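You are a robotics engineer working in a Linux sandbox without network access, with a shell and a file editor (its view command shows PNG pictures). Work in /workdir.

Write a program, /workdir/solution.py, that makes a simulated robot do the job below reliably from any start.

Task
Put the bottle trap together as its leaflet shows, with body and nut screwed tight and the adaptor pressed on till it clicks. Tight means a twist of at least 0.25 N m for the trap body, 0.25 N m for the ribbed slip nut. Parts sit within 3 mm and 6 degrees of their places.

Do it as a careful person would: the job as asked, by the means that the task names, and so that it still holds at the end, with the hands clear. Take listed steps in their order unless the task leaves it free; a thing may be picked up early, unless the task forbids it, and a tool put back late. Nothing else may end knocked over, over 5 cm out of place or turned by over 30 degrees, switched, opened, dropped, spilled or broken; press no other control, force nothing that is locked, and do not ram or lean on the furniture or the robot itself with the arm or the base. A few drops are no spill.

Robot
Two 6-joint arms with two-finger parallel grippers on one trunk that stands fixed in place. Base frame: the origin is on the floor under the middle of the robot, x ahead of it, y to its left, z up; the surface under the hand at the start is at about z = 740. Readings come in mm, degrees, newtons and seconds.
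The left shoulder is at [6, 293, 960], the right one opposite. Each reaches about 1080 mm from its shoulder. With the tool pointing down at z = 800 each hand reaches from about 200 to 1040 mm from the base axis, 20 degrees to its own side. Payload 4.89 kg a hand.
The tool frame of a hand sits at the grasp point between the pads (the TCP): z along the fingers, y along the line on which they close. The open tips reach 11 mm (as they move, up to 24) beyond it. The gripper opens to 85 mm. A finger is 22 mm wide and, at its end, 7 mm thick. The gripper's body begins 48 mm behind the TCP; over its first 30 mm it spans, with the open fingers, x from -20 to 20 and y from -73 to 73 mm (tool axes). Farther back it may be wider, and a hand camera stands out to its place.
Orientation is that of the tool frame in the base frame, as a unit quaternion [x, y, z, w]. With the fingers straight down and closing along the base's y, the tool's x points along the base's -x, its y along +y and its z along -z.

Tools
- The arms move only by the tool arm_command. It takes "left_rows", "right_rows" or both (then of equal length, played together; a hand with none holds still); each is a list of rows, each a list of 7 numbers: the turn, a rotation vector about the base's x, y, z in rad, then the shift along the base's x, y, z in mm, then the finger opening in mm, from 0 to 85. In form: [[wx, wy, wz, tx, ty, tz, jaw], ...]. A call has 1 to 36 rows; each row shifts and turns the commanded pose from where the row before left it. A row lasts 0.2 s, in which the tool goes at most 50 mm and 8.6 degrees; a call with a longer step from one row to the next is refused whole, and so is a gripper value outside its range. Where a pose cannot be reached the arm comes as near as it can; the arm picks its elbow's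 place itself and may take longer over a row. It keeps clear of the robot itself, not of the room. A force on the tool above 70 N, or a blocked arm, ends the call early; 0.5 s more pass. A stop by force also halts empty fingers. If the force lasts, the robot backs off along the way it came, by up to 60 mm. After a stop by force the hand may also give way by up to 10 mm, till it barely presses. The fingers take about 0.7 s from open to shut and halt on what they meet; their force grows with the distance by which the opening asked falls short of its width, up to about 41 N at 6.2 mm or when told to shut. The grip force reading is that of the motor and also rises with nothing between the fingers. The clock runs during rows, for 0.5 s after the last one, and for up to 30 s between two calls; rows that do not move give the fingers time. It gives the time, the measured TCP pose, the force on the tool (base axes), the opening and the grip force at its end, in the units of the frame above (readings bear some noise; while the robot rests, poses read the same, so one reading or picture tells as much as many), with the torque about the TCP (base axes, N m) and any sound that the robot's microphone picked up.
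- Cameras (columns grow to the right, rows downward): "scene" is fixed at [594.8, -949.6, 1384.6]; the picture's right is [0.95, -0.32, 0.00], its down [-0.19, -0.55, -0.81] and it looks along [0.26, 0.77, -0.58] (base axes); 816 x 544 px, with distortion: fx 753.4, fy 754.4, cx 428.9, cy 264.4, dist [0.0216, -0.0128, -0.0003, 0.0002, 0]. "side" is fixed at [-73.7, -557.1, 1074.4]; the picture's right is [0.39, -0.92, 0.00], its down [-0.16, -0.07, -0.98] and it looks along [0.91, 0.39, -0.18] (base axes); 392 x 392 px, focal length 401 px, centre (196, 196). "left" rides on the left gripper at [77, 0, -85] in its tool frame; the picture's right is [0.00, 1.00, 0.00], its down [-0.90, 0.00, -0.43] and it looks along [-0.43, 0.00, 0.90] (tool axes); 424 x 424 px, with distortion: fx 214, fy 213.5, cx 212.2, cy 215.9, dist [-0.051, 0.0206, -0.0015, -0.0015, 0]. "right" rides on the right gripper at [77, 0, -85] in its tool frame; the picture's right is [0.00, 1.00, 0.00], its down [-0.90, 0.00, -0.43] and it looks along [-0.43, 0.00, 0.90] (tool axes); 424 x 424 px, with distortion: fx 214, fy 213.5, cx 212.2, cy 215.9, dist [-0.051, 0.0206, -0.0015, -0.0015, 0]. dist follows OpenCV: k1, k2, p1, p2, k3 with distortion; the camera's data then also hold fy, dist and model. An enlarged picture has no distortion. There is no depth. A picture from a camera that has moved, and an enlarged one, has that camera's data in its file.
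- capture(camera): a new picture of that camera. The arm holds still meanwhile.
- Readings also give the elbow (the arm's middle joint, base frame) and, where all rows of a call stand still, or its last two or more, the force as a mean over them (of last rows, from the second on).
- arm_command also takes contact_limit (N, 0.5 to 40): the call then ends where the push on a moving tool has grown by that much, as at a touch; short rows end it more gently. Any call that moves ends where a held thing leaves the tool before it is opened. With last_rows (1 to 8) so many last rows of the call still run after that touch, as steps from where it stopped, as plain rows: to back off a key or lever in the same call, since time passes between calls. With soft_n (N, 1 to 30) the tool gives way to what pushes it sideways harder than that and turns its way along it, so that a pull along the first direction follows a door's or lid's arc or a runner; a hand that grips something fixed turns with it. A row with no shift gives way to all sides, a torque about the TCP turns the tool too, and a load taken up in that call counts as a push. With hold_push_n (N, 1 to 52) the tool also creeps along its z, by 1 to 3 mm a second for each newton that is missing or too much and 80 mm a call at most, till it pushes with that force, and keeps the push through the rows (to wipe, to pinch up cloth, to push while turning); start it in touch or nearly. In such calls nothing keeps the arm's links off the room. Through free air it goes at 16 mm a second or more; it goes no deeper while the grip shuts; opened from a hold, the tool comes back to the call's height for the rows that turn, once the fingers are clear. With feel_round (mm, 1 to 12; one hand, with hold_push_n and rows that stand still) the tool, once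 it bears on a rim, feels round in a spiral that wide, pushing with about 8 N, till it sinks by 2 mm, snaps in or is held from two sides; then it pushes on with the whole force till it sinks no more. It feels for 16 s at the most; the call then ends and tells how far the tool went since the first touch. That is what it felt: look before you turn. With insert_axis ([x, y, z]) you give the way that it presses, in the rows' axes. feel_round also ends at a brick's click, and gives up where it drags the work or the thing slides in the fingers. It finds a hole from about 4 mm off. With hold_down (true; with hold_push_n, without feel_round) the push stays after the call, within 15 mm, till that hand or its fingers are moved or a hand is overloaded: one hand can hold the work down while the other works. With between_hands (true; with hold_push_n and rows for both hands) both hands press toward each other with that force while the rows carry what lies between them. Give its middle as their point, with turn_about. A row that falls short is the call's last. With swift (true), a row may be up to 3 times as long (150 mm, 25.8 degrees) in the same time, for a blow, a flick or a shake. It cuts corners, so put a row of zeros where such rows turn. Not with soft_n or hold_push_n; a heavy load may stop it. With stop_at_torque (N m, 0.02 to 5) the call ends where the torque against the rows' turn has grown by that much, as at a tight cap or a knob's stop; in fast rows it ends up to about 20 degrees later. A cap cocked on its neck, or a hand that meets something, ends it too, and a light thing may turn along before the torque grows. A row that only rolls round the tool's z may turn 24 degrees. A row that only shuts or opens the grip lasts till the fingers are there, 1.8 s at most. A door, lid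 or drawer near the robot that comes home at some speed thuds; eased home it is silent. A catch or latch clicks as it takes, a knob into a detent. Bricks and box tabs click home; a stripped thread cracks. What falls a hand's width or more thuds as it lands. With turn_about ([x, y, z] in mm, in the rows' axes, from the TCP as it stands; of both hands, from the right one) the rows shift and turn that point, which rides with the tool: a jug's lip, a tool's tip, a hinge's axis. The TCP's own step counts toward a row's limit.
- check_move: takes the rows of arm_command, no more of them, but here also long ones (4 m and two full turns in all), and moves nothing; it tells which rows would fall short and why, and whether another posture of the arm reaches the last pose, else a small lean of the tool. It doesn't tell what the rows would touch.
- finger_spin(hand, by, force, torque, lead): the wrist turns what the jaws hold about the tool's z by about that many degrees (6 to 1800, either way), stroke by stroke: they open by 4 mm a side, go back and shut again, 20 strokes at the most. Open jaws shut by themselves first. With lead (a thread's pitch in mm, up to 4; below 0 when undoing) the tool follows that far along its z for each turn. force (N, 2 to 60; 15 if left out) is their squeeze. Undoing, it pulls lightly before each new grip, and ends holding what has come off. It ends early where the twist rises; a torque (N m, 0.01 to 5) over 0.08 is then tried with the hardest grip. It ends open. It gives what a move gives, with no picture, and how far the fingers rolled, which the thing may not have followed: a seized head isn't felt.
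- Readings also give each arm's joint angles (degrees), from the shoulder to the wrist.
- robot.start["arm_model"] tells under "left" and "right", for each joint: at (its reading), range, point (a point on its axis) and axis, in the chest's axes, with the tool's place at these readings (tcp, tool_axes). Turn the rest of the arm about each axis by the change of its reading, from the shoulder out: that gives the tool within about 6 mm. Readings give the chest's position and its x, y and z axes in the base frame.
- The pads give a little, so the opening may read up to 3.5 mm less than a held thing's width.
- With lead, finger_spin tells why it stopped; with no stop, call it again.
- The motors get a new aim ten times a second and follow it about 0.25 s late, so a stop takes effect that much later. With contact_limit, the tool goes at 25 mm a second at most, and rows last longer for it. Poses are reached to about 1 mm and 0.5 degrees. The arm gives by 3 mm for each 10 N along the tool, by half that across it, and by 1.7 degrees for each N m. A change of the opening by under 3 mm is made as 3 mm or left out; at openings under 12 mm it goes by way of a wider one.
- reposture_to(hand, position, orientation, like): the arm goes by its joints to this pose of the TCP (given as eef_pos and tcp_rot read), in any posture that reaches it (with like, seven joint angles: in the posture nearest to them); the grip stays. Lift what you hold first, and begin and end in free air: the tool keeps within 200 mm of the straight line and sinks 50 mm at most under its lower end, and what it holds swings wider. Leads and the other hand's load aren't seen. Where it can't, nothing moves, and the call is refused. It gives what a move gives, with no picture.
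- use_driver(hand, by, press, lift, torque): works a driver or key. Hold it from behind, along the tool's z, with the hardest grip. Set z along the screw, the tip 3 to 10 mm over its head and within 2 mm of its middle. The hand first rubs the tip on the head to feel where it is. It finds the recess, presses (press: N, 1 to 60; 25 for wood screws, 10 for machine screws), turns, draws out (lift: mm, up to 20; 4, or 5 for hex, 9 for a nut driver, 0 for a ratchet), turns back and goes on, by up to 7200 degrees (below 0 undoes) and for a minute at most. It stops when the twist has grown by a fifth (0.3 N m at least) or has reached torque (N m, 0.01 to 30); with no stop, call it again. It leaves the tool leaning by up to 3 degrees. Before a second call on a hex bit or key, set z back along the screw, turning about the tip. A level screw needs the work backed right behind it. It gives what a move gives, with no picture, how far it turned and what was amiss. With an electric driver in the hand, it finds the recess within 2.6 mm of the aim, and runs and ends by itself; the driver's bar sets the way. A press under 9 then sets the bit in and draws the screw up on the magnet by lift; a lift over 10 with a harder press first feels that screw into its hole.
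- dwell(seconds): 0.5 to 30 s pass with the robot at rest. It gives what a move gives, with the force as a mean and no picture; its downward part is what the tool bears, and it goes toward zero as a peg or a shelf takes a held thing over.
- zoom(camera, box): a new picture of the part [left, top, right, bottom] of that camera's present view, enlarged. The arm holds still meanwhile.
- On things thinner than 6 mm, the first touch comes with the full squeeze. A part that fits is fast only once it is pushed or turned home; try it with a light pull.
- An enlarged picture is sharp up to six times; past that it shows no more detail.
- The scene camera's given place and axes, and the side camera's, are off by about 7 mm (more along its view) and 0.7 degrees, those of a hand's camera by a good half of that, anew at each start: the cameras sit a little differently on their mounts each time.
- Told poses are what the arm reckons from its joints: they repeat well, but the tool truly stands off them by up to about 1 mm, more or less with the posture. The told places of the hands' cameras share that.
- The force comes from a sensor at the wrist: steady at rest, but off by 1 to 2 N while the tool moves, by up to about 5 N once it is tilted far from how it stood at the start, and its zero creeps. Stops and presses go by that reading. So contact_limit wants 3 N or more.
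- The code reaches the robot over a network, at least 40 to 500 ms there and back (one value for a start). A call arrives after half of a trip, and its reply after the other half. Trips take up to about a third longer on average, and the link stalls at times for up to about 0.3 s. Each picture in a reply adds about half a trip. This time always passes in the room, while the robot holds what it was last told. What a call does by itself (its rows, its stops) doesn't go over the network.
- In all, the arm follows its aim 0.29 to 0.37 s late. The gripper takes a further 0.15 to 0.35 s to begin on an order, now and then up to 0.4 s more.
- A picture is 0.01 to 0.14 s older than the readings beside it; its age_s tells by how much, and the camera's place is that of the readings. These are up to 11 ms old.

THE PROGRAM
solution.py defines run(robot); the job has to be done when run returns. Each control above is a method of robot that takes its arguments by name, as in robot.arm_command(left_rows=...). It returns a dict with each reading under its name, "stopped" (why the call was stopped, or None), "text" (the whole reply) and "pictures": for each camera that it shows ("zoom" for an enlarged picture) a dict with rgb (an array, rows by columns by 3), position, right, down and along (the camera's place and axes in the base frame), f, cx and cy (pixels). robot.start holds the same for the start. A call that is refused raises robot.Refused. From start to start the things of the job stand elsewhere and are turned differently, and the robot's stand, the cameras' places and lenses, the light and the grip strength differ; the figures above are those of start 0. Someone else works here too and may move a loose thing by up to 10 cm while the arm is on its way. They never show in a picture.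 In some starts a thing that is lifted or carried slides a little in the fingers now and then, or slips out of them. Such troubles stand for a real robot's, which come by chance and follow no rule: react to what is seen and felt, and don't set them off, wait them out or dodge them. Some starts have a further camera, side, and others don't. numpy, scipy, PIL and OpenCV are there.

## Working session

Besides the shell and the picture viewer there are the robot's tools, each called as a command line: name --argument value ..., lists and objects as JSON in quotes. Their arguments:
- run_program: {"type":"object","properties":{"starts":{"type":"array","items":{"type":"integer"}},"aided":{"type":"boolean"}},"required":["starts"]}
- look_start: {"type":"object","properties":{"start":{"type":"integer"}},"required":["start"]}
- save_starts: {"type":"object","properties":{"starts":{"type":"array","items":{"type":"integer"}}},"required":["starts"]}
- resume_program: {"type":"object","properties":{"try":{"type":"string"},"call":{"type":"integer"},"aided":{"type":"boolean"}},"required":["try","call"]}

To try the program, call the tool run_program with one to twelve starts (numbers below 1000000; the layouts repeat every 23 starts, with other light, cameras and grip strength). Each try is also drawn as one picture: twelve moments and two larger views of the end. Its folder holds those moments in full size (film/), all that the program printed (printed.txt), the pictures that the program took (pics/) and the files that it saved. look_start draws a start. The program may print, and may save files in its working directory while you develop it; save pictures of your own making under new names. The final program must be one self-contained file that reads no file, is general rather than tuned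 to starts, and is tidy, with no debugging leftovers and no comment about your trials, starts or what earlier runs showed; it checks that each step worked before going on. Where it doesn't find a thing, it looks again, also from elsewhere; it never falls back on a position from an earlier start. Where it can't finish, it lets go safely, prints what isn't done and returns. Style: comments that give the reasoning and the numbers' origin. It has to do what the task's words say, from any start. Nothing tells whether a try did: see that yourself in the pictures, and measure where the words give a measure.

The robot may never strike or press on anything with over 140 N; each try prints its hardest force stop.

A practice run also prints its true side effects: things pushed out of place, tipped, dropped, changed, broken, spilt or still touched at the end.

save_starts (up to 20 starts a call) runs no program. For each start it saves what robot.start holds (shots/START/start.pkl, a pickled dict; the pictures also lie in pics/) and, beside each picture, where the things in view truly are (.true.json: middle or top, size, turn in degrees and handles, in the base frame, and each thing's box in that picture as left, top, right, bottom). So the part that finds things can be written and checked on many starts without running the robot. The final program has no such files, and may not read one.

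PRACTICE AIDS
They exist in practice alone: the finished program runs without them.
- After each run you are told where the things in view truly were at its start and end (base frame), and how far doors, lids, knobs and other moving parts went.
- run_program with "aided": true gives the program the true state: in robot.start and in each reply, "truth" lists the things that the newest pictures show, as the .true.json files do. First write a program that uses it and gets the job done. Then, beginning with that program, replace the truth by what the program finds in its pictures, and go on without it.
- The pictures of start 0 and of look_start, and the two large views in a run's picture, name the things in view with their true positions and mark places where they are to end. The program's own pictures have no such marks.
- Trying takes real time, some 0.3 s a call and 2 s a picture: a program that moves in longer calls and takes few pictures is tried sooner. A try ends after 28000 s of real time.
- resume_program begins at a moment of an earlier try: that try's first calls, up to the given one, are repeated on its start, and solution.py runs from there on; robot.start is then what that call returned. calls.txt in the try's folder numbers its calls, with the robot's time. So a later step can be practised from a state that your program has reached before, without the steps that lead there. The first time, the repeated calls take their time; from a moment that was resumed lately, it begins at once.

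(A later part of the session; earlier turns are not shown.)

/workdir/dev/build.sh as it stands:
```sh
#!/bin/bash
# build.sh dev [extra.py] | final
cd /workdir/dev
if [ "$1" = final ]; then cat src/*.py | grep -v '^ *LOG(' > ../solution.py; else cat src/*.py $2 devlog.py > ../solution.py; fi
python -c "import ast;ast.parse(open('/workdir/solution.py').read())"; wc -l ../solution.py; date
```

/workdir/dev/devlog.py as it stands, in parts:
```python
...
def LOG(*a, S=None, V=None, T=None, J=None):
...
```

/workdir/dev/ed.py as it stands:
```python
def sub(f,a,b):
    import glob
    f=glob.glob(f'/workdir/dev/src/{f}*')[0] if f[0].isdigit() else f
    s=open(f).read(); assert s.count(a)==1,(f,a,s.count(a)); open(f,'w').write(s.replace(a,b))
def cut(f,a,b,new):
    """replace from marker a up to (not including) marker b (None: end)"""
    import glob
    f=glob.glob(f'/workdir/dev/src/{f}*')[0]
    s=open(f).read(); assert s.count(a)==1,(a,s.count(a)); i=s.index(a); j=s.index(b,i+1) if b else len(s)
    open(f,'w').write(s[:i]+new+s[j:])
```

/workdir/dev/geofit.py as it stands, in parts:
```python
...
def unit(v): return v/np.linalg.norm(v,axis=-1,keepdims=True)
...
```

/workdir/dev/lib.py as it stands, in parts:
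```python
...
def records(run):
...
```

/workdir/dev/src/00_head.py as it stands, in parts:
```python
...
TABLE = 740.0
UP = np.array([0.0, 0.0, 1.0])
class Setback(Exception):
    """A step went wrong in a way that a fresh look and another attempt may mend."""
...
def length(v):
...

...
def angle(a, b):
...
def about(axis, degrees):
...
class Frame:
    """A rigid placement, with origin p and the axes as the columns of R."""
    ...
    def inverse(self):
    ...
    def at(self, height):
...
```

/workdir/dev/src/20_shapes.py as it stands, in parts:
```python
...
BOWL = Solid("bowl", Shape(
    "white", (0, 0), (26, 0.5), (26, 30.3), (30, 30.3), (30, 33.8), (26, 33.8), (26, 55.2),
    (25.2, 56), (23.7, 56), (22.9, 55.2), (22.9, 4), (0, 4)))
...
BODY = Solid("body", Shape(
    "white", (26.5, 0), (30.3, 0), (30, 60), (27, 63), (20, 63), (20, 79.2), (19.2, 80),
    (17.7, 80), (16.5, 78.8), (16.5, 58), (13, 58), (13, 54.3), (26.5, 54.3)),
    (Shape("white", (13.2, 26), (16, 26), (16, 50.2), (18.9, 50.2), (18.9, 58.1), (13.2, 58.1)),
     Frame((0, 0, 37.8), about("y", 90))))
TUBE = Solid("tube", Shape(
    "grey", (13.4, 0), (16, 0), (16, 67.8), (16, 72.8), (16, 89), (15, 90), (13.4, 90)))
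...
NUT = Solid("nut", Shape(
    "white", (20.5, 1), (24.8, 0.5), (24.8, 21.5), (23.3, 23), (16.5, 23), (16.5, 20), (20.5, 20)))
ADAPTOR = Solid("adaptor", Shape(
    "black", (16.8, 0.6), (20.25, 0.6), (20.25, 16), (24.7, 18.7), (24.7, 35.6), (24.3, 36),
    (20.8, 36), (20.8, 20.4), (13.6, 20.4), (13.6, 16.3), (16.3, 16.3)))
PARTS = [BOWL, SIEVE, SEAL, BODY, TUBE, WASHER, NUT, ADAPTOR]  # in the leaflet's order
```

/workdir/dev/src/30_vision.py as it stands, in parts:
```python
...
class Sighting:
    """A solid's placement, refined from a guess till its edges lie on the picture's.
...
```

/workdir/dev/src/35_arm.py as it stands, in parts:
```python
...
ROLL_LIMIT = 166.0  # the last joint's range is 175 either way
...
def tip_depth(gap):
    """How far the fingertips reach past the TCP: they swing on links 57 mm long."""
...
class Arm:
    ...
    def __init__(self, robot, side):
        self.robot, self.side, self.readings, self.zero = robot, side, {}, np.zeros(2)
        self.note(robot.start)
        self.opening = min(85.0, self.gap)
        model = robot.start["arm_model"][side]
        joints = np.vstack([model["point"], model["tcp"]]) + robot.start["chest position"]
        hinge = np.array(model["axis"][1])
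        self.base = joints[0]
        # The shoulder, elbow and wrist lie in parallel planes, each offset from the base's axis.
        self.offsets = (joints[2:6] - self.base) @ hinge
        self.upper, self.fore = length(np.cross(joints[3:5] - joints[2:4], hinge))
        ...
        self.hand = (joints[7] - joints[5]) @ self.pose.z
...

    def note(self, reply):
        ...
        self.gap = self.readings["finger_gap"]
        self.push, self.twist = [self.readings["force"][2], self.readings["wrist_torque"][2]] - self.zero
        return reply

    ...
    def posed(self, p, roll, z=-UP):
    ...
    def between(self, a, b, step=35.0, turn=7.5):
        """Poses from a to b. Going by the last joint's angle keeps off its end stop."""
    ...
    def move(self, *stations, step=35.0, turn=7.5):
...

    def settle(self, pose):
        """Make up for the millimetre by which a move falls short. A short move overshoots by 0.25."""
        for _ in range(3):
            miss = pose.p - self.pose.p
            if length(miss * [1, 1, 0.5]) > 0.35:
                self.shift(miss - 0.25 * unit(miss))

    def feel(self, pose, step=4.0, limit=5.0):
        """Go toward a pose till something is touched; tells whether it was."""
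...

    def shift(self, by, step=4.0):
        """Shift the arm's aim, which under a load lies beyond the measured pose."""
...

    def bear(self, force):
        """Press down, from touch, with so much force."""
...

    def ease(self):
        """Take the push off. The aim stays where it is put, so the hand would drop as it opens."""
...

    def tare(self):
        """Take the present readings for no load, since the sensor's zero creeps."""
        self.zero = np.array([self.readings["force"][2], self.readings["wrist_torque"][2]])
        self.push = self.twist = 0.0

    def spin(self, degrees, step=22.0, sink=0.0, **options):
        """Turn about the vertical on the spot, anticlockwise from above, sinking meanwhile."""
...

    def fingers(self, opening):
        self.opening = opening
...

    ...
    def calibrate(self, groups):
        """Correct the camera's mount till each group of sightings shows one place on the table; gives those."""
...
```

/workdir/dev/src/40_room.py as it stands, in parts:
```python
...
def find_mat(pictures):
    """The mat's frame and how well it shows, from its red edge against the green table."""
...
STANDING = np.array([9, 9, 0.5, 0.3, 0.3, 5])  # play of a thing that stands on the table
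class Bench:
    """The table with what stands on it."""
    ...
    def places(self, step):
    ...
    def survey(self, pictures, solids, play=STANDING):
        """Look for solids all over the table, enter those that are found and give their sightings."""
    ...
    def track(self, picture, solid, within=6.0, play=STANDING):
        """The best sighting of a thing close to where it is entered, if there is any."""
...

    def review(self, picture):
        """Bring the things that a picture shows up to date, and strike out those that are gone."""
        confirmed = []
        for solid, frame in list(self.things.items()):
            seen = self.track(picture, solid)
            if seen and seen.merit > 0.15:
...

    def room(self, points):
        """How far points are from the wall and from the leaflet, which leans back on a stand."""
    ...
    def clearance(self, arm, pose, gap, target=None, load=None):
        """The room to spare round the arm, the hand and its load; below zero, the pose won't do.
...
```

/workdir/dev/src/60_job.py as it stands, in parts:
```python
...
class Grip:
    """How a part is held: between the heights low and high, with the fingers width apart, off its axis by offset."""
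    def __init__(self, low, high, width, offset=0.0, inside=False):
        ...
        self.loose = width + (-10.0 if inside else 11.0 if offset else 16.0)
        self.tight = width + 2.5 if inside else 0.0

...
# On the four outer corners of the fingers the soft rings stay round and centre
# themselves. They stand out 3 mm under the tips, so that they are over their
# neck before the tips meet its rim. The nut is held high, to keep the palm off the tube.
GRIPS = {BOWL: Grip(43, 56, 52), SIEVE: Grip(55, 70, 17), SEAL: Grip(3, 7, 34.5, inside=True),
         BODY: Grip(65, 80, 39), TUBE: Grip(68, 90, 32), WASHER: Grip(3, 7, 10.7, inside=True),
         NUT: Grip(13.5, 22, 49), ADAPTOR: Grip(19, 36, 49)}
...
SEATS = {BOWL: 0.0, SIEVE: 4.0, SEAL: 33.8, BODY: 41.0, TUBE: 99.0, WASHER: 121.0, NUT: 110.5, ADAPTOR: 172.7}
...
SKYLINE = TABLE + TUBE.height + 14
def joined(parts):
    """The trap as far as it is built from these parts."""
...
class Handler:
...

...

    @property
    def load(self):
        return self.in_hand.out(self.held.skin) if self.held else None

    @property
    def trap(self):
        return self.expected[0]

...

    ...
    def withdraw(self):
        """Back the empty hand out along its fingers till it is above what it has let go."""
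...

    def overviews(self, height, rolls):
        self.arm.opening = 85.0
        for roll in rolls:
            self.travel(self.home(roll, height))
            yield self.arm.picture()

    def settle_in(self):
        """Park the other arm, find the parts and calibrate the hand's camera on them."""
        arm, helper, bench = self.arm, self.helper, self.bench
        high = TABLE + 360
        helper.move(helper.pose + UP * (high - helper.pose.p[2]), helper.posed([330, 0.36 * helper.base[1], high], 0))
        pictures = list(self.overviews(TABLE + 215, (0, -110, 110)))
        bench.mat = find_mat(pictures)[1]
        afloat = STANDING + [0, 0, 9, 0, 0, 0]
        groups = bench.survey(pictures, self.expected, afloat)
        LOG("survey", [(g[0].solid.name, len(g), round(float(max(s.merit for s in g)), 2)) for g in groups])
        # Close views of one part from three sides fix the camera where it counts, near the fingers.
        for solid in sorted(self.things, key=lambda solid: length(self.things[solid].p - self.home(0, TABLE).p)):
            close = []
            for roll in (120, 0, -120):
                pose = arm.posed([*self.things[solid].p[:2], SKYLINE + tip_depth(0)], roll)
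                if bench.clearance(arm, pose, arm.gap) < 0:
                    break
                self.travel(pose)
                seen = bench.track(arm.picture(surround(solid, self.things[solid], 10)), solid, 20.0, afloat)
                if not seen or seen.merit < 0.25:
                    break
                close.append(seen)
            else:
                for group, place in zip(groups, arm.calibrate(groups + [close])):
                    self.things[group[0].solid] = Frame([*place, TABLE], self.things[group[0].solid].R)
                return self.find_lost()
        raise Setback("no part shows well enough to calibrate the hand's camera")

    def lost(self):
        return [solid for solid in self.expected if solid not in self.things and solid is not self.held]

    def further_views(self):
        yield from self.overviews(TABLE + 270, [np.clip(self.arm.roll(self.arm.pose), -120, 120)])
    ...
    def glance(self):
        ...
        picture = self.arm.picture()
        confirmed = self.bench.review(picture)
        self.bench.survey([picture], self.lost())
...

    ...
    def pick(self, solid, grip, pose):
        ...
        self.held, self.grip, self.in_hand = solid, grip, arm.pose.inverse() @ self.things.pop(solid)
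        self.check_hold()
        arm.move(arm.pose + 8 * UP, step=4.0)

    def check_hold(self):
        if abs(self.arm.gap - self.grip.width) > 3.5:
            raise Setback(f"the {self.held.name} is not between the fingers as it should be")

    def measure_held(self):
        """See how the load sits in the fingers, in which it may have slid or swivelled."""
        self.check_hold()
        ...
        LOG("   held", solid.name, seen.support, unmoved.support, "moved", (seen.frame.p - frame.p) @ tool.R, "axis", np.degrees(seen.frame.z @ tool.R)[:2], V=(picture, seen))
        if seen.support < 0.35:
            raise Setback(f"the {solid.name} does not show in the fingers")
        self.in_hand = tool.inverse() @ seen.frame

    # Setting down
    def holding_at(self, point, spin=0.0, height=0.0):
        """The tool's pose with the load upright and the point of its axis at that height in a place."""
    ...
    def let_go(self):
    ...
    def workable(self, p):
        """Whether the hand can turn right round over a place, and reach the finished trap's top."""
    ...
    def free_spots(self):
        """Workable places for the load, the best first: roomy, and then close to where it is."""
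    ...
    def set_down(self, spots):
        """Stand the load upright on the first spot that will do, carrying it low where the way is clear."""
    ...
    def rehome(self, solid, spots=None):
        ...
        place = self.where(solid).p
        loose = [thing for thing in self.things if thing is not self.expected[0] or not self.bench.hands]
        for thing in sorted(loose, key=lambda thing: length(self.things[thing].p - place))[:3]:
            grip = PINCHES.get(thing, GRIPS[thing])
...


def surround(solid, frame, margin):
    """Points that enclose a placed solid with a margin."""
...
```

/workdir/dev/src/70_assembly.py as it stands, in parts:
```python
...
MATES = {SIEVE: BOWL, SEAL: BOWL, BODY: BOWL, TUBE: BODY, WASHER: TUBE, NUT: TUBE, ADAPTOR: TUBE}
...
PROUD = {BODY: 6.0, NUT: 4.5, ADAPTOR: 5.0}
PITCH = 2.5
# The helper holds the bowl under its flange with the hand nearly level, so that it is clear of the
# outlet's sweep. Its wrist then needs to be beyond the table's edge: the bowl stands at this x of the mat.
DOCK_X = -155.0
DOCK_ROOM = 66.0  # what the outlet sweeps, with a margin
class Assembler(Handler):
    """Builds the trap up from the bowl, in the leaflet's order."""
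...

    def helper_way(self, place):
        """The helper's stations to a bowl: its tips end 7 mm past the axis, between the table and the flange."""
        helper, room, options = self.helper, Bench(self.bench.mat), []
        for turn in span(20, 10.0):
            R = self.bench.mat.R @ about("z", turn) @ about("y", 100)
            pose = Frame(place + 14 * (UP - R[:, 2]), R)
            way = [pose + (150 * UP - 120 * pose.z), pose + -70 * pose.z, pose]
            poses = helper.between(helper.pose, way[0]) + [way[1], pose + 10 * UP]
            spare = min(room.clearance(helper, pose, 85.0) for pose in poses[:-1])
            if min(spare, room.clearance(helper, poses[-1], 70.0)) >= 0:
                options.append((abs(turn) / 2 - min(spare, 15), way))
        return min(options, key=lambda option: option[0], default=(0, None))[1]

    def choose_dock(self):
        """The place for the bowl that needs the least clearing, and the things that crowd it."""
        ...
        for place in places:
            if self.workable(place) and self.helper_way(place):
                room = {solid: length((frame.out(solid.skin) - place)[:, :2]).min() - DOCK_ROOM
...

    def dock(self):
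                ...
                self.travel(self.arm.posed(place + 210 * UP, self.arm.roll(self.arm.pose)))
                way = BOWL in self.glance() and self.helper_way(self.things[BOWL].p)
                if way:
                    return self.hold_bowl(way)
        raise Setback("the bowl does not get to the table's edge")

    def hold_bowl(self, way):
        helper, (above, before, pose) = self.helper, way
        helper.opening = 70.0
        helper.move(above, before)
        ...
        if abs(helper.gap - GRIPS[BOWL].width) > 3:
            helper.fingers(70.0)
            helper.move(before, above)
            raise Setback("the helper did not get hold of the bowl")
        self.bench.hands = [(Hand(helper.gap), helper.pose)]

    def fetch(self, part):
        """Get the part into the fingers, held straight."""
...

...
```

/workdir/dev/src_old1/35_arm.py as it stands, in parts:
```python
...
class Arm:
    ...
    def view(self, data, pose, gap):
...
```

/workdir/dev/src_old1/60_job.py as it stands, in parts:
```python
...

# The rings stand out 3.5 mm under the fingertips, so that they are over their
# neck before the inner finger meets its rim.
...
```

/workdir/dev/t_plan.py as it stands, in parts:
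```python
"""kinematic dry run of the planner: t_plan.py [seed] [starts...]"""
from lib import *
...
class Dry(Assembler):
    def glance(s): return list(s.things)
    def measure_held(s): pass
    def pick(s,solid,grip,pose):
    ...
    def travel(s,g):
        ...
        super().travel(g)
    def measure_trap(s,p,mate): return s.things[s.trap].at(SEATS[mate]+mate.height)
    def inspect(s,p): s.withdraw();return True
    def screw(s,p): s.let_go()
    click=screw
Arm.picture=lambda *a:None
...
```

run_program --starts '[7]' --aided true

```text
start 7: the program ran to its end; ended at 341 s after 179 calls; force stops 0; side effects: trap bowl is still touched; trap nut is still touched; picture: runs/020_start7/film.png
truly, at the start (base frame, mm): trap bowl middle [788.0, -66.0, 768.0], turned 166.0 degrees; scrap sieve middle [847.0, -204.0, 775.0], turned 75.0 degrees; bowl seal middle [626.0, -213.0, 743.0], turned 145.0 degrees; inlet tube middle [776.0, -400.0, 785.0], turned 139.0 degrees; tube washer middle [679.0, -322.0, 743.0], turned -162.0 degrees; trap body middle [917.0, -316.0, 780.0], turned 22.0 degrees; ribbed slip nut middle [778.0, -292.0, 752.0], turned -51.0 degrees; waste adaptor middle [754.0, -172.0, 758.0], turned 72.0 degrees; wooden linen tray middle [573.0, -530.0, 751.0], turned -135.0 degrees; hand towel middle [374.0, -633.0, 760.0], its own corners [[469.0, -671.0, 741.0], [438.0, -579.0, 741.0], [219.0, -633.0, 741.0], [390.0, -614.0, 768.0]], 24% lying open
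truly, at the end (base frame, mm): trap bowl middle [699.0, -126.0, 768.0], turned 166.0 degrees; scrap sieve middle [698.0, -125.0, 779.0], turned 90.0 degrees; bowl seal middle [699.0, -126.0, 778.0], turned 145.0 degrees; inlet tube middle [699.0, -126.0, 884.0], turned 173.0 degrees; tube washer middle [703.0, -134.0, 925.0], turned -150.0 degrees; trap body middle [712.0, -119.0, 821.0], turned 27.0 degrees; ribbed slip nut middle [699.0, -127.0, 964.0], turned -28.0 degrees; waste adaptor middle [853.0, -451.0, 758.0], turned 54.0 degrees; wooden linen tray middle [573.0, -530.0, 751.0], turned -135.0 degrees
```

```bash
cd /workdir; R=$(ls -d runs/*|tail -1); grep -v "^ rim\|^ trap" $R/log.txt | cut -c1-700
```

```text
survey [('seal', 3, 0.44), ('washer', 3, 0.35), ('tube', 3, 0.37), ('sieve', 3, 0.37), ('nut', 3, 0.32), ('body', 3, 0.33), ('adaptor', 3, 0.23), ('bowl', 1, 0.28)]
mount [-5.78 -0.97 -2.03 0.18 -0.19 -0.05] 0.42 [-1.17 0.24 -0.31 1.24 0.12 -0.13 -1.21 -0.1 0. ]
dock [ 692.22 -132.58 740. ] ['adaptor']
picked adaptor [-0.11 0.48 -0.03] lean 0.00 roll -84.18 | #21 t54 z780.6 F[0.2, 0, -0.3] Tz-0.01 g47.6/26  
 held adaptor 0.55 0.47 moved [-1.21 0.79 2.87] axis [ 0.4 -0.2] v1
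 held adaptor 0.58 0.58 moved [-0.01 -0.01 0.04] axis [ 0.35 -0.03] v2
set down adaptor [ 852.87 -452.08 737.83] 0.23 | #27 t63 z781.4 F[-0.3, -0.1, -0.1] Tz0.00 g47.6/26  
dock [ 698.58 -126.21 740. ] []
picked bowl [-0.13 -0.04 -0.28] lean 0.04 roll 28.61 | #34 t78 z804.2 F[-0.4, -0.1, 0.1] Tz0.01 g52.0/26  
 held bowl 0.57 0.57 moved [-0.44 0.02 2.02] axis [-0.21 -0.34] v3
 held bowl 0.63 0.63 moved [-0.13 0.01 0.21] axis [-0.18 -0.33] v4
set down bowl [ 698.34 -125.54 737.66] 0.06 | #40 t85 z804.1 F[0, 0.5, -0.7] Tz0.01 g52.0/25  
dock [ 698.34 -125.54 740. ] []
helper [0.13 0.24 0.38] [25.5, 75.9, 0, 82.6, 238.2, 71, -3.3] | #49 t104 z756.3 F[0.6, -0.4, 0.2] Tz-0.04 g70.4/0  
helper | #50 t106 z756.3 F[1, -0.6, 0.5] Tz-0.06 g51.6/26   {bowl [699, -126] y166.0 t0 [740, 796]}
picked sieve [-0.12 0.32 0.05] lean 0.04 roll 39.13 | #56 t114 z819.8 F[-0.4, -0.2, 0.2] Tz0.00 g16.8/26  
 held sieve 0.55 0.51 moved [-1.2 0.26 2.64] axis [0.12 0.44] v7
 held sieve 0.58 0.58 moved [0.04 0.06 0.02] axis [0.09 0.38] v8
 miss [-0.46 -0.56 0.61] 0.20
put sieve proud -2.89 [-0.85 0.81 1.56] | #67 t131 z823.6 F[-0.2, -0.4, 2.5] Tz-0.01 g16.8/26  
after sieve (0.19 0.35 0.98 [ 698.32 -125.42 739.83]) v9 {bowl [699, -126] y166.0 t0 [740, 796]} {sieve [698, -125] y90.0 t0 [744, 814]}
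 seat 0.30 0.59 0.63 [ 697.73 -125.25 743.57] 0.19
picked seal [-0.68 0.96 0.2 ] lean 0.03 roll 52.84 | #79 t146 z766.5 F[-0.3, -0.5, -0.2] Tz-0.02 g36.0/0  
 held seal 0.58 0.45 moved [-2.06 1.05 3.39] axis [ 1.17 -0. ] v12
 held seal 0.57 0.57 moved [ 0.1 0.05 -0.21] axis [ 1.06 -0.08] v13
 miss [0.45 0.06 0.11] 0.26
put seal proud -0.71 [ 0.83 -0.32 51.28] | #89 t158 z821.1 F[0.2, 0.2, -0.2] Tz0.01 g36.0/0  
after seal (0.19 0.38 0.97 [ 698.8 -124.94 739.86]) v14 {bowl [699, -125] y166.0 t0 [740, 796]} {seal [698, -125] y145.0 t0 [774, 781]}
 seat 0.24 0.56 0.53 [ 698.9 -124.93 773.3 ] 0.72
picked body [-0.19 -0.01 0.44] lean 0.01 roll 51.94 | #98 t171 z827.6 F[-0.1, -0.4, -0.3] Tz0.00 g39.2/26  
 held body 0.58 0.58 moved [-0.82 -0.1 2.01] axis [-0.52 0.29] v17
 held body 0.60 0.60 moved [0.17 0.02 0.18] axis [-0.7 0.28] v18
 miss [ 0.36 -0.24 0.04] 0.22
put body proud -2.49 [ 1.11 -0.49 44.64] | #109 t187 z874.5 F[0.6, 0, 0] Tz0.00 g38.8/26  the force on the tool chang 
spin ['time_s: 242.2', 'fingers rolled: 686.0', 'strokes: 6', 'stopped: the twist at the wrist rose to the torque asked for'] -82.71 | #110 t242 z869.3 F[-0.3, 0, -0.5] Tz0.00 g58.8/0 the twist at the wrist rose  {'fingers rolled': 686, 'strokes': 6} {bowl [699, -126] y166.0 t0 [740, 796]} {body [712, -119] y27.0 t0 [781, 861]}
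spin ['time_s: 255.4', 'fingers rolled: 0.0', 'strokes: 2', 'stopped: the twist at the wrist rose to the torque asked for'] -84.93 | #112 t255 z869.6 F[-0.3, 0.1, -0.5] Tz-0.02 g58.8/0 the twist at the wrist rose  {'fingers rolled': 0, 'strokes': 2} {bowl [699, -126] y166.0 t0 [740, 796]} {body [712, -119] y27.0 t0 [781, 861]}
after body (0.34 0.46 1.00 [ 698.71 -126.6 738.61]) v19 {bowl [699, -126] y166.0 t0 [740, 796]} {body [712, -119] y27.0 t0 [781, 861]}
 seat 0.44 0.58 0.98 [ 699.01 -126.63 778.53] 0.22
picked tube [ 0.66 -0.67 -0.97] lean 0.09 roll -80.79 | #124 t270 z832.9 F[-0.8, 0, 0] Tz0.00 g32.0/26  
 held tube 0.65 0.58 moved [ 0. -0.62 2.23] axis [-0.55 0.19] v22
 held tube 0.66 0.66 moved [-0.54 0.04 0.06] axis [-0.22 0.17] v23
 miss [0.56 0.47 0.12] 0.19
put tube proud -2.81 [-0.06 -0.36 97.77] | #135 t285 z931.4 F[-0.8, -0.4, 1.9] Tz0.01 g32.0/26  
after tube (0.26 0.43 1.00 [ 698.87 -126.21 739.41]) v24 {tube [698, -125] y169.0 t0 [839, 929]} {body [711, -119] y27.0 t0 [781, 861]}
 seat 0.32 0.63 0.88 [ 698.59 -125.96 837.4 ] 0.38
picked washer [0.03 0.36 0.66] lean 0.03 roll -71.60 | #147 t301 z767.3 F[-0.1, -0.2, 0.2] Tz0.01 g12.4/0  
 held washer 0.70 0.55 moved [-1.53 0.53 3.56] axis [ 0.58 -0.41] v27
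 held washer 0.73 0.73 moved [ 0.02 -0.06 -0.04] axis [ 0.55 -0.29] v28
 miss [-0.02 -0.03 -0.19] 0.33
put washer proud -1.31 [ 0.32 0.99 184.86] | #155 t311 z955.3 F[-0.7, -0.3, -0.2] Tz0.01 g12.4/0  
after washer (0.13 0.36 0.91 [ 698.88 -125.93 739.63]) v29 {tube [698, -125] y169.0 t0 [839, 929]} {washer [698, -124] y-146.0 t17 [917, 937]}
picked nut [-0.09 0.09 -0.19] lean 0.09 roll -74.54 | #164 t324 z775.3 F[-0.9, 0, 0.2] Tz0.01 g48.8/26  
 held nut 0.67 0.52 moved [-1.23 0.22 2.32] axis [-0.14 0.03] v32
 held nut 0.64 0.22 moved [-4.36 -0.53 -2.74] axis [12.08 1.84] v33
 miss [ 0.03 -0.05 0.63] 0.15
put nut proud 56.01 [ 0.68 2.67 171.01] | #175 t338 z946.2 F[-0.4, 1, 1.3] Tz0.01 g48.4/25  the force on the tool chang 
SETBACK the nut caught on its way down | #176 t340 z978.0 F[-0.4, 0.3, -1.3] Tz-0.03 g48.4/25   {bowl [699, -126] y166.0 t0 [740, 796]} {nut [699, -127] y-28.0 t29 [938, 990]}
SETBACK the trap has been moved | #177 t340 z978.0 F[-0.4, 0.3, -1.3] Tz-0.03 g48.4/25   {bowl [699, -126] y166.0 t0 [740, 796]} {nut [699, -127] y-28.0 t29 [938, 990]}
SETBACK the trap has been moved | #178 t340 z978.0 F[-0.4, 0.3, -1.3] Tz-0.03 g48.4/25   {bowl [699, -126] y166.0 t0 [740, 796]} {nut [699, -127] y-28.0 t29 [938, 990]}
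cpu 30.19
```

```bash
cd /workdir/dev && grep "rim" ../runs/020_start7/log.txt; python - <<'E'
from lib import *
r=records('../runs/020_start7')
p=np.array(r[0][2]['right_eef_pos']);c=p.copy()
for n,(k,kw,rep) in enumerate(r):
    if 'right_rows' in kw:
        d=np.array(kw['right_rows'])[:,3:6].sum(0);c+=d;q=np.array(rep['right_eef_pos'])
        if 60<n<68 or 73<n<90 or 140<n<156: print(n,len(kw['right_rows']),'cmd',d,'err step',q-p-d,'cum',q-c,kw.get('contact_limit',''),bool(rep['stopped']))
        p=q
print(r[110][2]['text'][-700:])
E
```

```text
 rim bowl 0.50 [ 0.24 -0.15 54.96] 0.14 v6
 rim bowl 0.49 [ 0.48 -0.05 55. ] 0.10 v11
 rim bowl 0.48 [ 0.56 -0.36 55.48] 0.06 v16
 rim body 0.63 [ 0.49 0.01 120.6 ] 0.27 v21
 rim tube 0.44 [ 0.13 1.12 189.17] 0.70 v26
 rim tube 0.33 [ 1. 1.51 189.04] 1.10 v31
61 9 cmd [-40.43 -69.98 -45.22] err step [ 0.33 -0.42  0.52] cum [ 2.39 -2.24  0.81]  False
63 2 cmd [-0.11  0.44 -0.34] err step [-0.89  0.06  0.44] cum [ 1.5  -2.18  1.26]  False
64 2 cmd [ 0.64  0.1  -0.45] err step [ 0.36 -0.4  -0.65] cum [ 1.87 -2.59  0.61]  False
65 2 cmd [-0.1   0.28  0.32] err step [ 0.4   0.72 -0.42] cum [ 2.27 -1.87  0.18]  False
66 5 cmd [ 0.  0. -7.] err step [ 0.1 -0.3  0.8] cum [ 2.37 -2.17  0.98] 6.0 False
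67 14 cmd [ -0.99  -0.32 -49.16] err step [-1.01  0.62 -0.44] cum [ 1.36 -1.54  0.55] 6.0 False
74 5 cmd [ -0.91  -0.87 -91.54] err step [ 0.41 -0.33 -0.26] cum [ 1.98 -1.87  0.42]  False
75 4 cmd [ -0.41   0.34 -10.8 ] err step [-0.09 -0.44 -0.3 ] cum [ 1.89 -2.31  0.12] 5.0 False
76 2 cmd [0.05 0.23 0.16] err step [ 0.05 -0.23 -0.06] cum [ 1.94 -2.55  0.05]  False
77 2 cmd [-0.    0.21  0.1 ] err step [-0.1  -0.21 -0.1 ] cum [ 1.85 -2.76 -0.05]  False
78 2 cmd [0.04 0.21 0.1 ] err step [-0.44  1.29 -0.1 ] cum [ 1.4  -1.47 -0.15]  False
79 3 cmd [0. 0. 0.] err step [0. 0. 0.] cum [ 1.4  -1.47 -0.15]  False
80 3 cmd [0. 0. 8.] err step [0.3 0.1 0.7] cum [ 1.7  -1.37  0.55]  False
81 10 cmd [111.54 157.17  96.32] err step [-0.34 -0.57 -0.52] cum [ 1.37 -1.94  0.03]  False
84 8 cmd [-38.32 -69.63 -42.97] err step [ 0.72 -0.37 -0.43] cum [ 2.09 -2.3  -0.4 ]  False
86 2 cmd [-0.43  0.17  0.14] err step [-0.67  0.13  0.06] cum [ 1.42 -2.18 -0.34]  False
87 2 cmd [ 0.2  -0.02  0.01] err step [-0.2  -0.08 -0.11] cum [ 1.22 -2.26 -0.45]  False
88 2 cmd [0.21 0.03 0.05] err step [-0.21 -0.03 -0.05] cum [ 1.02 -2.29 -0.5 ]  False
89 5 cmd [ 0.  0. -7.] err step [ 0.8 -0.2  0.4] cum [ 1.82 -2.49 -0.1 ] 6.0 False
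142 5 cmd [ -0.94   0.88 -90.6 ] err step [-0.26  0.22 -0.1 ] cum [ 1.2  -4.18 -1.2 ]  False
143 4 cmd [ 0.26 -0.22 -9.74] err step [ 0.34 -0.08  0.24] cum [ 1.54 -4.26 -0.96] 5.0 False
144 2 cmd [-0.14  0.03 -0.1 ] err step [ 0.14 -0.03  0.2 ] cum [ 1.67 -4.3  -0.76]  False
145 2 cmd [-0.16  0.04 -0.16] err step [ 0.16 -0.04  0.16] cum [ 1.84 -4.34 -0.6 ]  False
146 2 cmd [-0.16  0.04 -0.16] err step [ 0.16  0.16 -0.74] cum [ 2.   -4.18 -1.33]  False
147 3 cmd [0. 0. 0.] err step [ 0.   0.  -0.1] cum [ 2.   -4.18 -1.43]  False
148 3 cmd [0. 0. 8.] err step [-0.1 -0.2  0.3] cum [ 1.9  -4.38 -1.13]  False
149 9 cmd [ 60.3  127.3  195.68] err step [-0.1   0.3  -0.08] cum [ 1.8  -4.08 -1.22]  False
152 7 cmd [-41.5   70.69  -8.55] err step [-0.1  -0.89  0.05] cum [ 1.7  -4.97 -1.17]  False
154 2 cmd [ 0.23  0.69 -0.07] err step [0.07 0.21 0.17] cum [ 1.77 -4.76 -1.  ]  False
155 5 cmd [ 0.  0. -7.] err step [ 0.2 -0.1 -0.5] cum [ 1.97 -4.86 -1.5 ] 6.0 False
t_torque: [-0.09, 0.05, -0.1]
left_finger_gap: 51.6
left_gripper_force: 25.7
left_joint angles: [25.5, 75.9, 0.0, 82.6, 238.2, 71.0, -3.4]
left_elbow: [429.2, 236.0, 1064.1]
right_eef_pos: [698.5, -126.3, 869.3]
right_tcp_rot: [0.568, 0.823, 0.008, 0.0]
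right_force: [-0.3, 0.0, -0.5]
right_mean force: [-0.2, 0.1, -0.4]
right_wrist_torque: [0.01, -0.05, 0.0]
right_finger_gap: 58.8
right_gripper_force: 0.0
right_joint angles: [13.5, 35.5, 0.0, 84.4, 120.6, 89.4, 82.8]
right_elbow: [298.0, -356.0, 1306.0]
chest position: [-0.2, 0.1, 959.9]
chest axes: [[1.0, 0.0, 0.0], [0.0, 1.0, 0.0], [0.0, 0.0, 1.0]]
fingers rolled: 686.0
strokes: 6
stopped: the twist at the wrist rose to the torque asked for
```

```bash
cd /workdir/dev && python - <<'E'
from ed import *
cut('35','    def settle','    def feel','''    def settle(self, pose):
        """Make up for what a move fell short by. The joints stick and slip by half a millimetre."""
        for _ in range(2):
            miss = pose.p - self.pose.p
            if length(miss) > 0.7:
                self.shift(0.7 * miss)

''')
cut('35','    def bear','    def ease','')
sub('35','''        self.zero = np.array([self.readings["force"][2], self.readings["wrist_torque"][2]])
        self.push = self.twist = 0.0
''','''        self.zero, self.push = self.readings["force"][2], 0.0
''')
sub('35','''        self.push, self.twist = [self.readings["force"][2], self.readings["wrist_torque"][2]] - self.zero
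''','''        self.push = self.readings["force"][2] - self.zero
''')
sub('35','{}, np.zeros(2)','{}, 0.0')
cut('35','    def spin','    def fingers','')
sub('devlog.py','S.twist',"S.readings['wrist_torque'][2]")
cut('60','    def overviews','    def lost','''    def overviews(self, height, rolls):
        self.arm.opening = 85.0
        for roll in rolls:
            self.travel(self.home(roll, height))
            yield self.arm.picture()

    def settle_in(self):
        """Park the helper, find the parts and calibrate the hand's camera on them."""
        arm, helper, bench = self.arm, self.helper, self.bench
        high = TABLE + 360
        helper.move(helper.pose + UP * (high - helper.pose.p[2]), helper.posed([330, 0.36 * helper.base[1], high], 0))
        pictures = list(self.overviews(TABLE + 215, (0, -110, 110)))
        bench.mat = find_mat(pictures)[1]
        afloat = STANDING + [0, 0, 9, 0, 0, 0]
        self.things.clear()
        groups = bench.survey(pictures, self.expected, afloat)
        LOG("survey", [(g[0].solid.name, len(g), round(float(max(s.merit for s in g)), 2)) for g in groups])
        # Close views of one part from three sides fix the camera across its view, and
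        # the parallax between those from aside and from right above fixes it along the view.
        for solid in sorted(self.things, key=lambda solid: length(self.things[solid].p - self.home(0, TABLE).p)):
            close = []
            for roll, back in ((120, 0), (120, 77), (0, 77), (0, -25), (-120, 0), (-120, 77)):
                pose = arm.posed([*self.things[solid].p[:2], SKYLINE + tip_depth(0)], roll)
                pose += -back * pose.x
                if bench.clearance(arm, pose, arm.gap) < 0:
                    continue
                self.travel(pose)
                seen = bench.track(arm.picture(surround(solid, self.things[solid], 10)), solid, 20.0, afloat)
                if not seen or seen.merit < 0.2:
                    break
                close.append(seen)
            if len(close) >= 4:
                for group, place in zip(groups, arm.calibrate(groups + [close])):
                    self.things[group[0].solid] = Frame([*place, TABLE], self.things[group[0].solid].R)
                return
        raise Setback("no part shows well enough to calibrate the hand's camera")

''')
sub('60','''        if abs(self.arm.gap - self.grip.width) > 3.5:
            raise Setback(f"the {self.held.name} is not between the fingers as it should be")
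''','''        if self.arm.gap < 2.5:
            self.lose()

    def lose(self):
        solid, self.held = self.held, None
        raise Setback(f"the {solid.name} is not in the fingers")
''')
sub('60','''        self.check_hold()
        arm.move(arm.pose + 8 * UP, step=4.0)
''','''        if abs(arm.gap - grip.width) > 3.5:
            arm.fingers(grip.loose)
            self.lose()
        arm.move(arm.pose + 8 * UP, step=4.0)
''')
sub('60','''        if seen.support < 0.35:
            raise Setback(f"the {solid.name} does not show in the fingers")
        self.in_hand = tool.inverse() @ seen.frame
''','''        if seen.support > 0.35:
            self.in_hand = tool.inverse() @ seen.frame
        elif grip.inside:  # Only the picture tells of a ring, which is too soft to halt the fingers.
            self.arm.fingers(grip.loose)
            self.lose()
        return seen.support > 0.35
''')
sub('60','in which it may have slid or swivelled."""','in which it may have slid or swivelled; tells if it showed."""')
sub('40','''    def review(self, picture):
        """Bring the things that a picture shows up to date, and strike out those that are gone."""
        confirmed = []
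        for solid, frame in list(self.things.items()):
            seen = self.track''','''    def review(self, picture, solids):
        """Bring those things that a picture shows up to date, and strike out those that are gone."""
        confirmed = []
        for solid in solids:
            frame, seen = self.things[solid], self.track''')
sub('60','self.bench.review(picture)','self.bench.review(picture, self.loose)')
sub('60','''        loose = [thing for thing in self.things if thing is not self.expected[0] or not self.bench.hands]
        for thing in sorted(loose,''','''        for thing in sorted(self.loose,''')
sub('60','''    @property
    def headroom''','''    @property
    def loose(self):
        return [solid for solid in self.things if solid is not self.trap or not self.bench.hands]

    @property
    def headroom''')
cut('70','    def helper_way','    def choose_dock','''    def helper_way(self, place):
        """The helper's stations to a bowl: its tips end 7 mm past the axis, between the table and the flange."""
        R = self.bench.mat.R @ about("y", 100)
        pose = Frame(place + 14 * (UP - R[:, 2]), R)
        return pose + (150 * UP - 120 * pose.z), pose + -70 * pose.z, pose

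    def helper_reaches(self, place):
        helper, room, (above, before, pose) = self.helper, Bench(self.bench.mat), self.helper_way(place)
        way = [*helper.between(helper.pose, above), before, pose + 10 * UP]
        return all(room.clearance(helper, station, 70.0) >= 0 for station in way)

''')
sub('70','self.workable(place) and self.helper_way(place)','self.workable(place) and self.helper_reaches(place)')
sub('70','''                way = BOWL in self.glance() and self.helper_way(self.things[BOWL].p)
                if way:
                    return self.hold_bowl(way)
''','''                if BOWL in self.glance():
                    return self.hold_bowl()
''')
sub('70','def hold_bowl(self, way)','def hold_bowl(self)')
sub('70','self.helper, way\n','self.helper, self.helper_way(self.things[BOWL].p)\n')
sub('70','''            helper.fingers(70.0)
            helper.move(before, above)
''','''            self.dismiss_helper()
''')
sub('70','''    def fetch''','''    def dismiss_helper(self):
        helper = self.helper
        helper.fingers(70.0)
        helper.move(helper.pose + -70 * helper.pose.z, helper.pose + (40 * UP - 120 * helper.pose.z), step=15.0)
        self.bench.hands = []

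    def fetch''')
cut('70','    def measure_trap',None,'''    # Looking at the trap

    def look_at_trap(self):
        """An enlarged picture of the trap, from which its place is brought up to date."""
        picture = self.arm.picture(surround(self.trap, self.things[self.trap], 10))
        seen = self.bench.track(picture, self.trap, 4.0)
        LOG("   trap", seen and (seen.merit, seen.support, seen.shown, seen.frame.p - self.things[self.trap].p), V=(picture, seen))
        if not seen or seen.support < 0.2:
            raise Setback("the trap does not show in the helper's hand")
        self.things[self.trap] = seen.frame
        return picture

    def on_trap(self, picture, part, proud=0.0, play=0.7):
        """The sighting of one part on the trap. Only the tube sits loosely enough to lean."""
        trap, lean = self.things[self.trap], 2.0 if part in (TUBE, ADAPTOR) else 0.5
        others = [(other, trap + SEATS[other] * UP) for other in self.built if other is not part] + self.bench.hands
        return Sighting(picture, part, trap + (SEATS[part] + proud) * UP, np.array([0.7, 0.7, play, lean, lean, 1]), others)

    def sight(self, part):
        """Carry the part to beside the trap, with the camera right over it, and find the rim there."""
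        arm, mate, trap, options = self.arm, MATES[part], self.things[self.trap], []
        for spin in range(0, 360, 15):
            over = self.holding_at([*trap.p[:2], self.headroom + 1], spin)
            beside = over + unit(over.x * [1, 1, 0]) * -80
            down = self.holding_at(trap.at(SEATS[mate] + mate.height if self.grip.inside else SEATS[part]), spin)
            spare = min(self.bench.clearance(arm, beside, arm.gap, load=self.load),
                        self.bench.clearance(arm, over, arm.gap), self.bench.clearance(arm, down + 3 * UP, arm.gap + 16, self.trap))
            if spare >= 0 and abs(arm.roll(over)) < ROLL_LIMIT - 10:
                options.append((abs(arm.roll(over) - arm.roll(arm.pose)) / 10 - min(spare, 15), beside))
        if not options:
            raise Setback(f"the {part.name} cannot be put on as it is held")
        self.travel(min(options, key=lambda option: option[0])[1])
        rim = self.on_trap(self.look_at_trap(), mate)
        LOG("   rim", mate.name, rim.support, rim.frame.at(mate.height) - self.things[self.trap].p, rim.frame.tilt)
        return rim.frame.at(mate.height)

    # Putting on

    def put_on(self, part):
        arm, grip = self.arm, self.grip
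        rim = self.sight(part)
        trap = self.things[self.trap]
        # The nut is wide inside up to its top, and only the hole there fits the tube closely.
        mouth = 20.0 if part is NUT else 0.0
        for goal in (rim + UP * (self.headroom + mouth - rim[2]), rim + 4 * UP):
            if not self.measure_held() or angle(self.in_hand.z, -UP) > 10:
                raise Setback(f"the {part.name} sits askew in the fingers")
            arm.move(self.holding_at(goal, height=mouth), step=20.0)
        arm.settle(arm.pose + (rim + 4 * UP - (arm.pose @ self.in_hand).at(mouth)))
        LOG("   miss", rim + 4 * UP - (arm.pose @ self.in_hand).at(mouth), (arm.pose @ self.in_hand).tilt)
        arm.tare()
        rest = rim[2] - grip.low if grip.inside else TABLE + SEATS[part] + PROUD.get(part, 0.0)
        if not arm.feel(arm.pose + -11 * UP, step=2.0, limit=6.0) and not grip.inside:
            arm.feel(self.holding_at(trap.at(SEATS[part] - 3)), limit=6.0)
        proud = (arm.pose @ self.in_hand).p[2] - rest
        LOG("put", part.name, "proud", proud, (arm.pose @ self.in_hand).p - trap.p, S=arm)
        if proud > 2.5:
            arm.move(arm.pose + UP * (self.headroom - (arm.pose @ self.in_hand).p[2]), step=10.0)
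            raise Setback(f"the {part.name} caught on its way down")
        arm.ease()
        if part not in PROUD:
            self.let_go()
        self.held = None
        self.count_in(self.built + [part])

    def count_in(self, parts):
        """Take these parts for the trap, and the rest for loose."""
        frame = self.things.pop(self.trap)
        self.built, self.expected = parts, [joined(parts), *PARTS[len(parts):]]
        self.things[self.trap] = frame

    # Making fast

    def over_trap(self, height, opening, roll=None):
        """Bring the fingertips down the trap's axis to a height; tells by how much they fall short."""
        arm, trap = self.arm, self.things[self.trap]
        roll = arm.roll(arm.pose) if roll is None else roll
        goal = arm.posed(trap.at(height + tip_depth(opening)), np.clip(roll, -150, 150))
        arm.opening = opening
        self.travel(goal + UP * (self.trap.height + 8 - height))
        arm.tare()
        arm.feel(goal, limit=6.0)
        arm.ease()
        return arm.pose.p[2] - goal.p[2]

    def take_hold(self, part):
        """Grip a part that is on the trap, unless it is still held."""
        arm, grip = self.arm, GRIPS[part]
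        if arm.opening > 0 or arm.gap < 2.5:
            self.over_trap(SEATS[part] + PROUD[part] + grip.low, grip.loose)
            arm.fingers(0.0)
        if abs(arm.gap - grip.width) > 3.5:
            arm.fingers(grip.loose)
            raise Setback(f"the {part.name} is not on the trap")

    def screw(self, part):
        """Screw a part down; tells whether it took the full twist."""
        arm = self.arm
        self.take_hold(part)
        reply = arm.note(self.robot.finger_spin(hand=arm.side, by=1000, force=25, torque=TIGHT, lead=PITCH))
        LOG("spin", reply["stopped"], reply.get("fingers rolled"), reply.get("heard"), arm.pose.p[2], T=(self.robot, part.name, "bowl"))
        arm.opening = GRIPS[part].loose
        return "torque asked for" in (reply["stopped"] or "")

    def click(self, part):
        """Press the adaptor down; tells whether it was heard to click or bore more than a click takes."""
        arm = self.arm
        self.take_hold(part)
        for _ in range(6):
            arm.shift(-7 * UP, step=2.0)
            LOG("  push", S=arm)
            home = "heard" in arm.reply or arm.push > 28
            if home:
                break
        arm.ease()
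        arm.fingers(GRIPS[part].loose)
        return home

    def coax(self, ring):
        """Work down a ring that hangs askew: spread it off the rim, then press on it at four places."""
        arm, grip, mate = self.arm, GRIPS[ring], MATES[ring]
        self.over_trap(SEATS[mate] + mate.height + 0.5, grip.loose, -45)
        arm.fingers(grip.tight)
        arm.move(arm.posed(arm.pose.p, 45))
        arm.fingers(grip.loose)
        for roll in (45, -45):
            self.withdraw()
            short = self.over_trap(SEATS[ring] + ring.height + 1, 2 * ring.radius - 4, roll)
            LOG("   coax", short, S=arm, T=(self.robot, ring.name))
            arm.fingers(2 * ring.radius + 8)

    def seated(self, part):
        """Whether the part shows at its seat."""
        self.withdraw()
        self.arm.fingers(70.0)
        seen = self.on_trap(self.look_at_trap(), part, play=2.0)
        proud = seen.frame.p[2] - TABLE - SEATS[part]
        LOG("   seat", part.name, seen.merit, seen.support, seen.shown, proud, T=(self.robot, part.name))
        return seen.support > 0.35 and abs(proud) < 2.5 and (seen.merit > 0.12 or not GRIPS[part].inside)

    def fasten(self, part):
        firm = self.screw(part) if part in (BODY, NUT) else self.click(part) if part is ADAPTOR else True
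        if self.seated(part) and firm:
            return
        if GRIPS[part].inside:
            self.coax(part)
            if self.seated(part):
                return
        raise Setback(f"the {part.name} is not home")

    def add(self, part):
        LOG("STATE", J=self)
        if part not in self.built:
            self.fetch(part)
            self.put_on(part)
        LOG("STATE", J=self)
        self.fasten(part)

    def persist(self, step, *arguments):
        """Try a step till it works, starting afresh with an empty hand after each setback."""
        for left in range(ATTEMPTS, 0, -1):
            try:
                if self.held:
                    self.set_down(self.free_spots())
                self.withdraw()
                return step(*arguments)
            except Setback as trouble:
                LOG("SETBACK", trouble, S=self.arm, T=(self.robot, *[part.name for part in arguments or [BOWL]]), J=self)
                if left == 1 or "nowhere" in str(trouble):
                    raise

    def build(self):
        self.persist(self.settle_in)
        LOG("STATE", J=self)
        self.persist(self.dock)
        for part in PARTS[1:]:
            self.persist(self.add, part)
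        self.dismiss_helper()


def run(robot):
    try:
        Assembler(robot).build()
    except Setback as trouble:
        print("Not done:", trouble)
''')
sub('70','PITCH = 2.5\n','''PITCH = 2.5
TIGHT = 0.4  # the 0.25 asked for, 0.05 that a thread takes to run, and a margin for the sensor
ATTEMPTS = 5
''')
sub('60','SEAL: Grip(3, 7, 34.5','SEAL: Grip(3.5, 7, 34.5');sub('60','WASHER: Grip(3, 7, 10.7','WASHER: Grip(3.5, 7, 10.7');sub('60','width + 2.5 if inside','width + 3.0 if inside');sub('60','stand out 3 mm','stand out 3.5 mm')
sub('t_plan.py','''    def measure_trap(s,p,mate): return s.things[s.trap].at(SEATS[mate]+mate.height)
    def inspect(s,p): s.withdraw();return True
    def screw(s,p): s.let_go()
''','''    def look_at_trap(s): pass
    def on_trap(s,p,part,**k):
        import types;return types.SimpleNamespace(frame=s.things[s.trap]+SEATS[part]*UP,support=1,merit=1,shown=1)
    def screw(s,p): s.arm.fingers(60);return True
''')
sub('t_plan.py','def measure_held(s): pass','def measure_held(s): return True')
E
python t_plan.py 0 7 9 22; ./build.sh dev
```

```text
7 r adaptor0 ^ bowl0 dock+54/0 r-3 t180 | 222s cpu 5
9 l bowl0 dock-135/0 r-24 t77 sieve16 seal16 ^ | 238s cpu 6
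22 r bowl0 dock+63/0 r-4 t180 tube16 adaptor8 | 236s cpu 5
1501 ../solution.py
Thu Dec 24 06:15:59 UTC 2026
```

run_program --starts '[9,1]' --aided true

```text
start 9: the program ran to its end; ended at 102 s after 54 calls; force stops 0; side effects: none; picture: runs/021_start9/film.png
truly, at the start (base frame, mm): trap bowl middle [674.0, 323.0, 768.0], turned -13.0 degrees; scrap sieve middle [461.0, 568.0, 775.0], turned -66.0 degrees; bowl seal middle [612.0, 556.0, 743.0], turned 24.0 degrees; inlet tube middle [599.0, 412.0, 785.0], turned -34.0 degrees; tube washer middle [777.0, 278.0, 743.0], turned -42.0 degrees; trap body middle [744.0, 474.0, 780.0], turned -14.0 degrees; ribbed slip nut middle [533.0, 455.0, 752.0], turned -99.0 degrees; waste adaptor middle [478.0, 364.0, 758.0], turned -48.0 degrees; wooden linen tray middle [630.0, 80.0, 751.0], turned -90.0 degrees; hand towel middle [562.0, -133.0, 760.0], its own corners [[656.0, -92.0, 741.0], [569.0, -49.0, 741.0], [453.0, -242.0, 741.0], [560.0, -109.0, 768.0]], 24% lying open
truly, at the end (base frame, mm): trap bowl middle [436.0, 267.0, 768.0], turned -13.0 degrees; scrap sieve middle [461.0, 568.0, 775.0], turned -66.0 degrees; bowl seal middle [612.0, 556.0, 743.0], turned 24.0 degrees; inlet tube middle [599.0, 412.0, 785.0], turned -34.0 degrees; tube washer middle [777.0, 278.0, 743.0], turned -42.0 degrees; trap body middle [744.0, 474.0, 780.0], turned -14.0 degrees; ribbed slip nut middle [533.0, 455.0, 752.0], turned -99.0 degrees; waste adaptor middle [478.0, 364.0, 758.0], turned -48.0 degrees; wooden linen tray middle [630.0, 80.0, 751.0], turned -90.0 degrees
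Not done: the arm could not reach a pose

start 1: the program ran to its end; ended at 782 s after 457 calls; force stops 0; side effects: trap bowl is still touched; picture: runs/021_start1/film.png
truly, at the start (base frame, mm): trap bowl middle [837.0, -133.0, 768.0], turned -136.0 degrees; scrap sieve middle [996.0, -281.0, 775.0], turned -137.0 degrees; bowl seal middle [947.0, -216.0, 743.0], turned 20.0 degrees; inlet tube middle [845.0, -229.0, 785.0], turned 35.0 degrees; tube washer middle [916.0, -353.0, 743.0], turned -47.0 degrees; trap body middle [784.0, -281.0, 780.0], turned 140.0 degrees; ribbed slip nut middle [891.0, -64.0, 752.0], turned 87.0 degrees; waste adaptor middle [841.0, -384.0, 758.0], turned -122.0 degrees; wooden linen tray middle [679.0, -495.0, 751.0], turned -135.0 degrees; hand towel middle [480.0, -597.0, 760.0], its own corners [[575.0, -635.0, 741.0], [544.0, -543.0, 741.0], [325.0, -598.0, 741.0], [496.0, -579.0, 768.0]], 24% lying open
truly, at the end (base frame, mm): trap bowl middle [790.0, -106.0, 768.0], turned -136.0 degrees; scrap sieve middle [789.0, -106.0, 779.0], turned -108.0 degrees; bowl seal middle [789.0, -106.0, 777.0], turned 36.0 degrees; inlet tube middle [789.0, -106.0, 884.0], turned 51.0 degrees; tube washer middle [789.0, -106.0, 864.0], turned -39.0 degrees; trap body middle [781.0, -95.0, 821.0], turned 129.0 degrees; ribbed slip nut middle [891.0, -64.0, 752.0], turned 87.0 degrees; waste adaptor middle [928.0, -421.0, 758.0], turned -120.0 degrees; leaflet middle [1137.0, -467.0, 873.0], turned -135.0 degrees; wooden linen tray middle [679.0, -495.0, 751.0], turned -135.0 degrees
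Not done: the nut cannot be gripped straight
```

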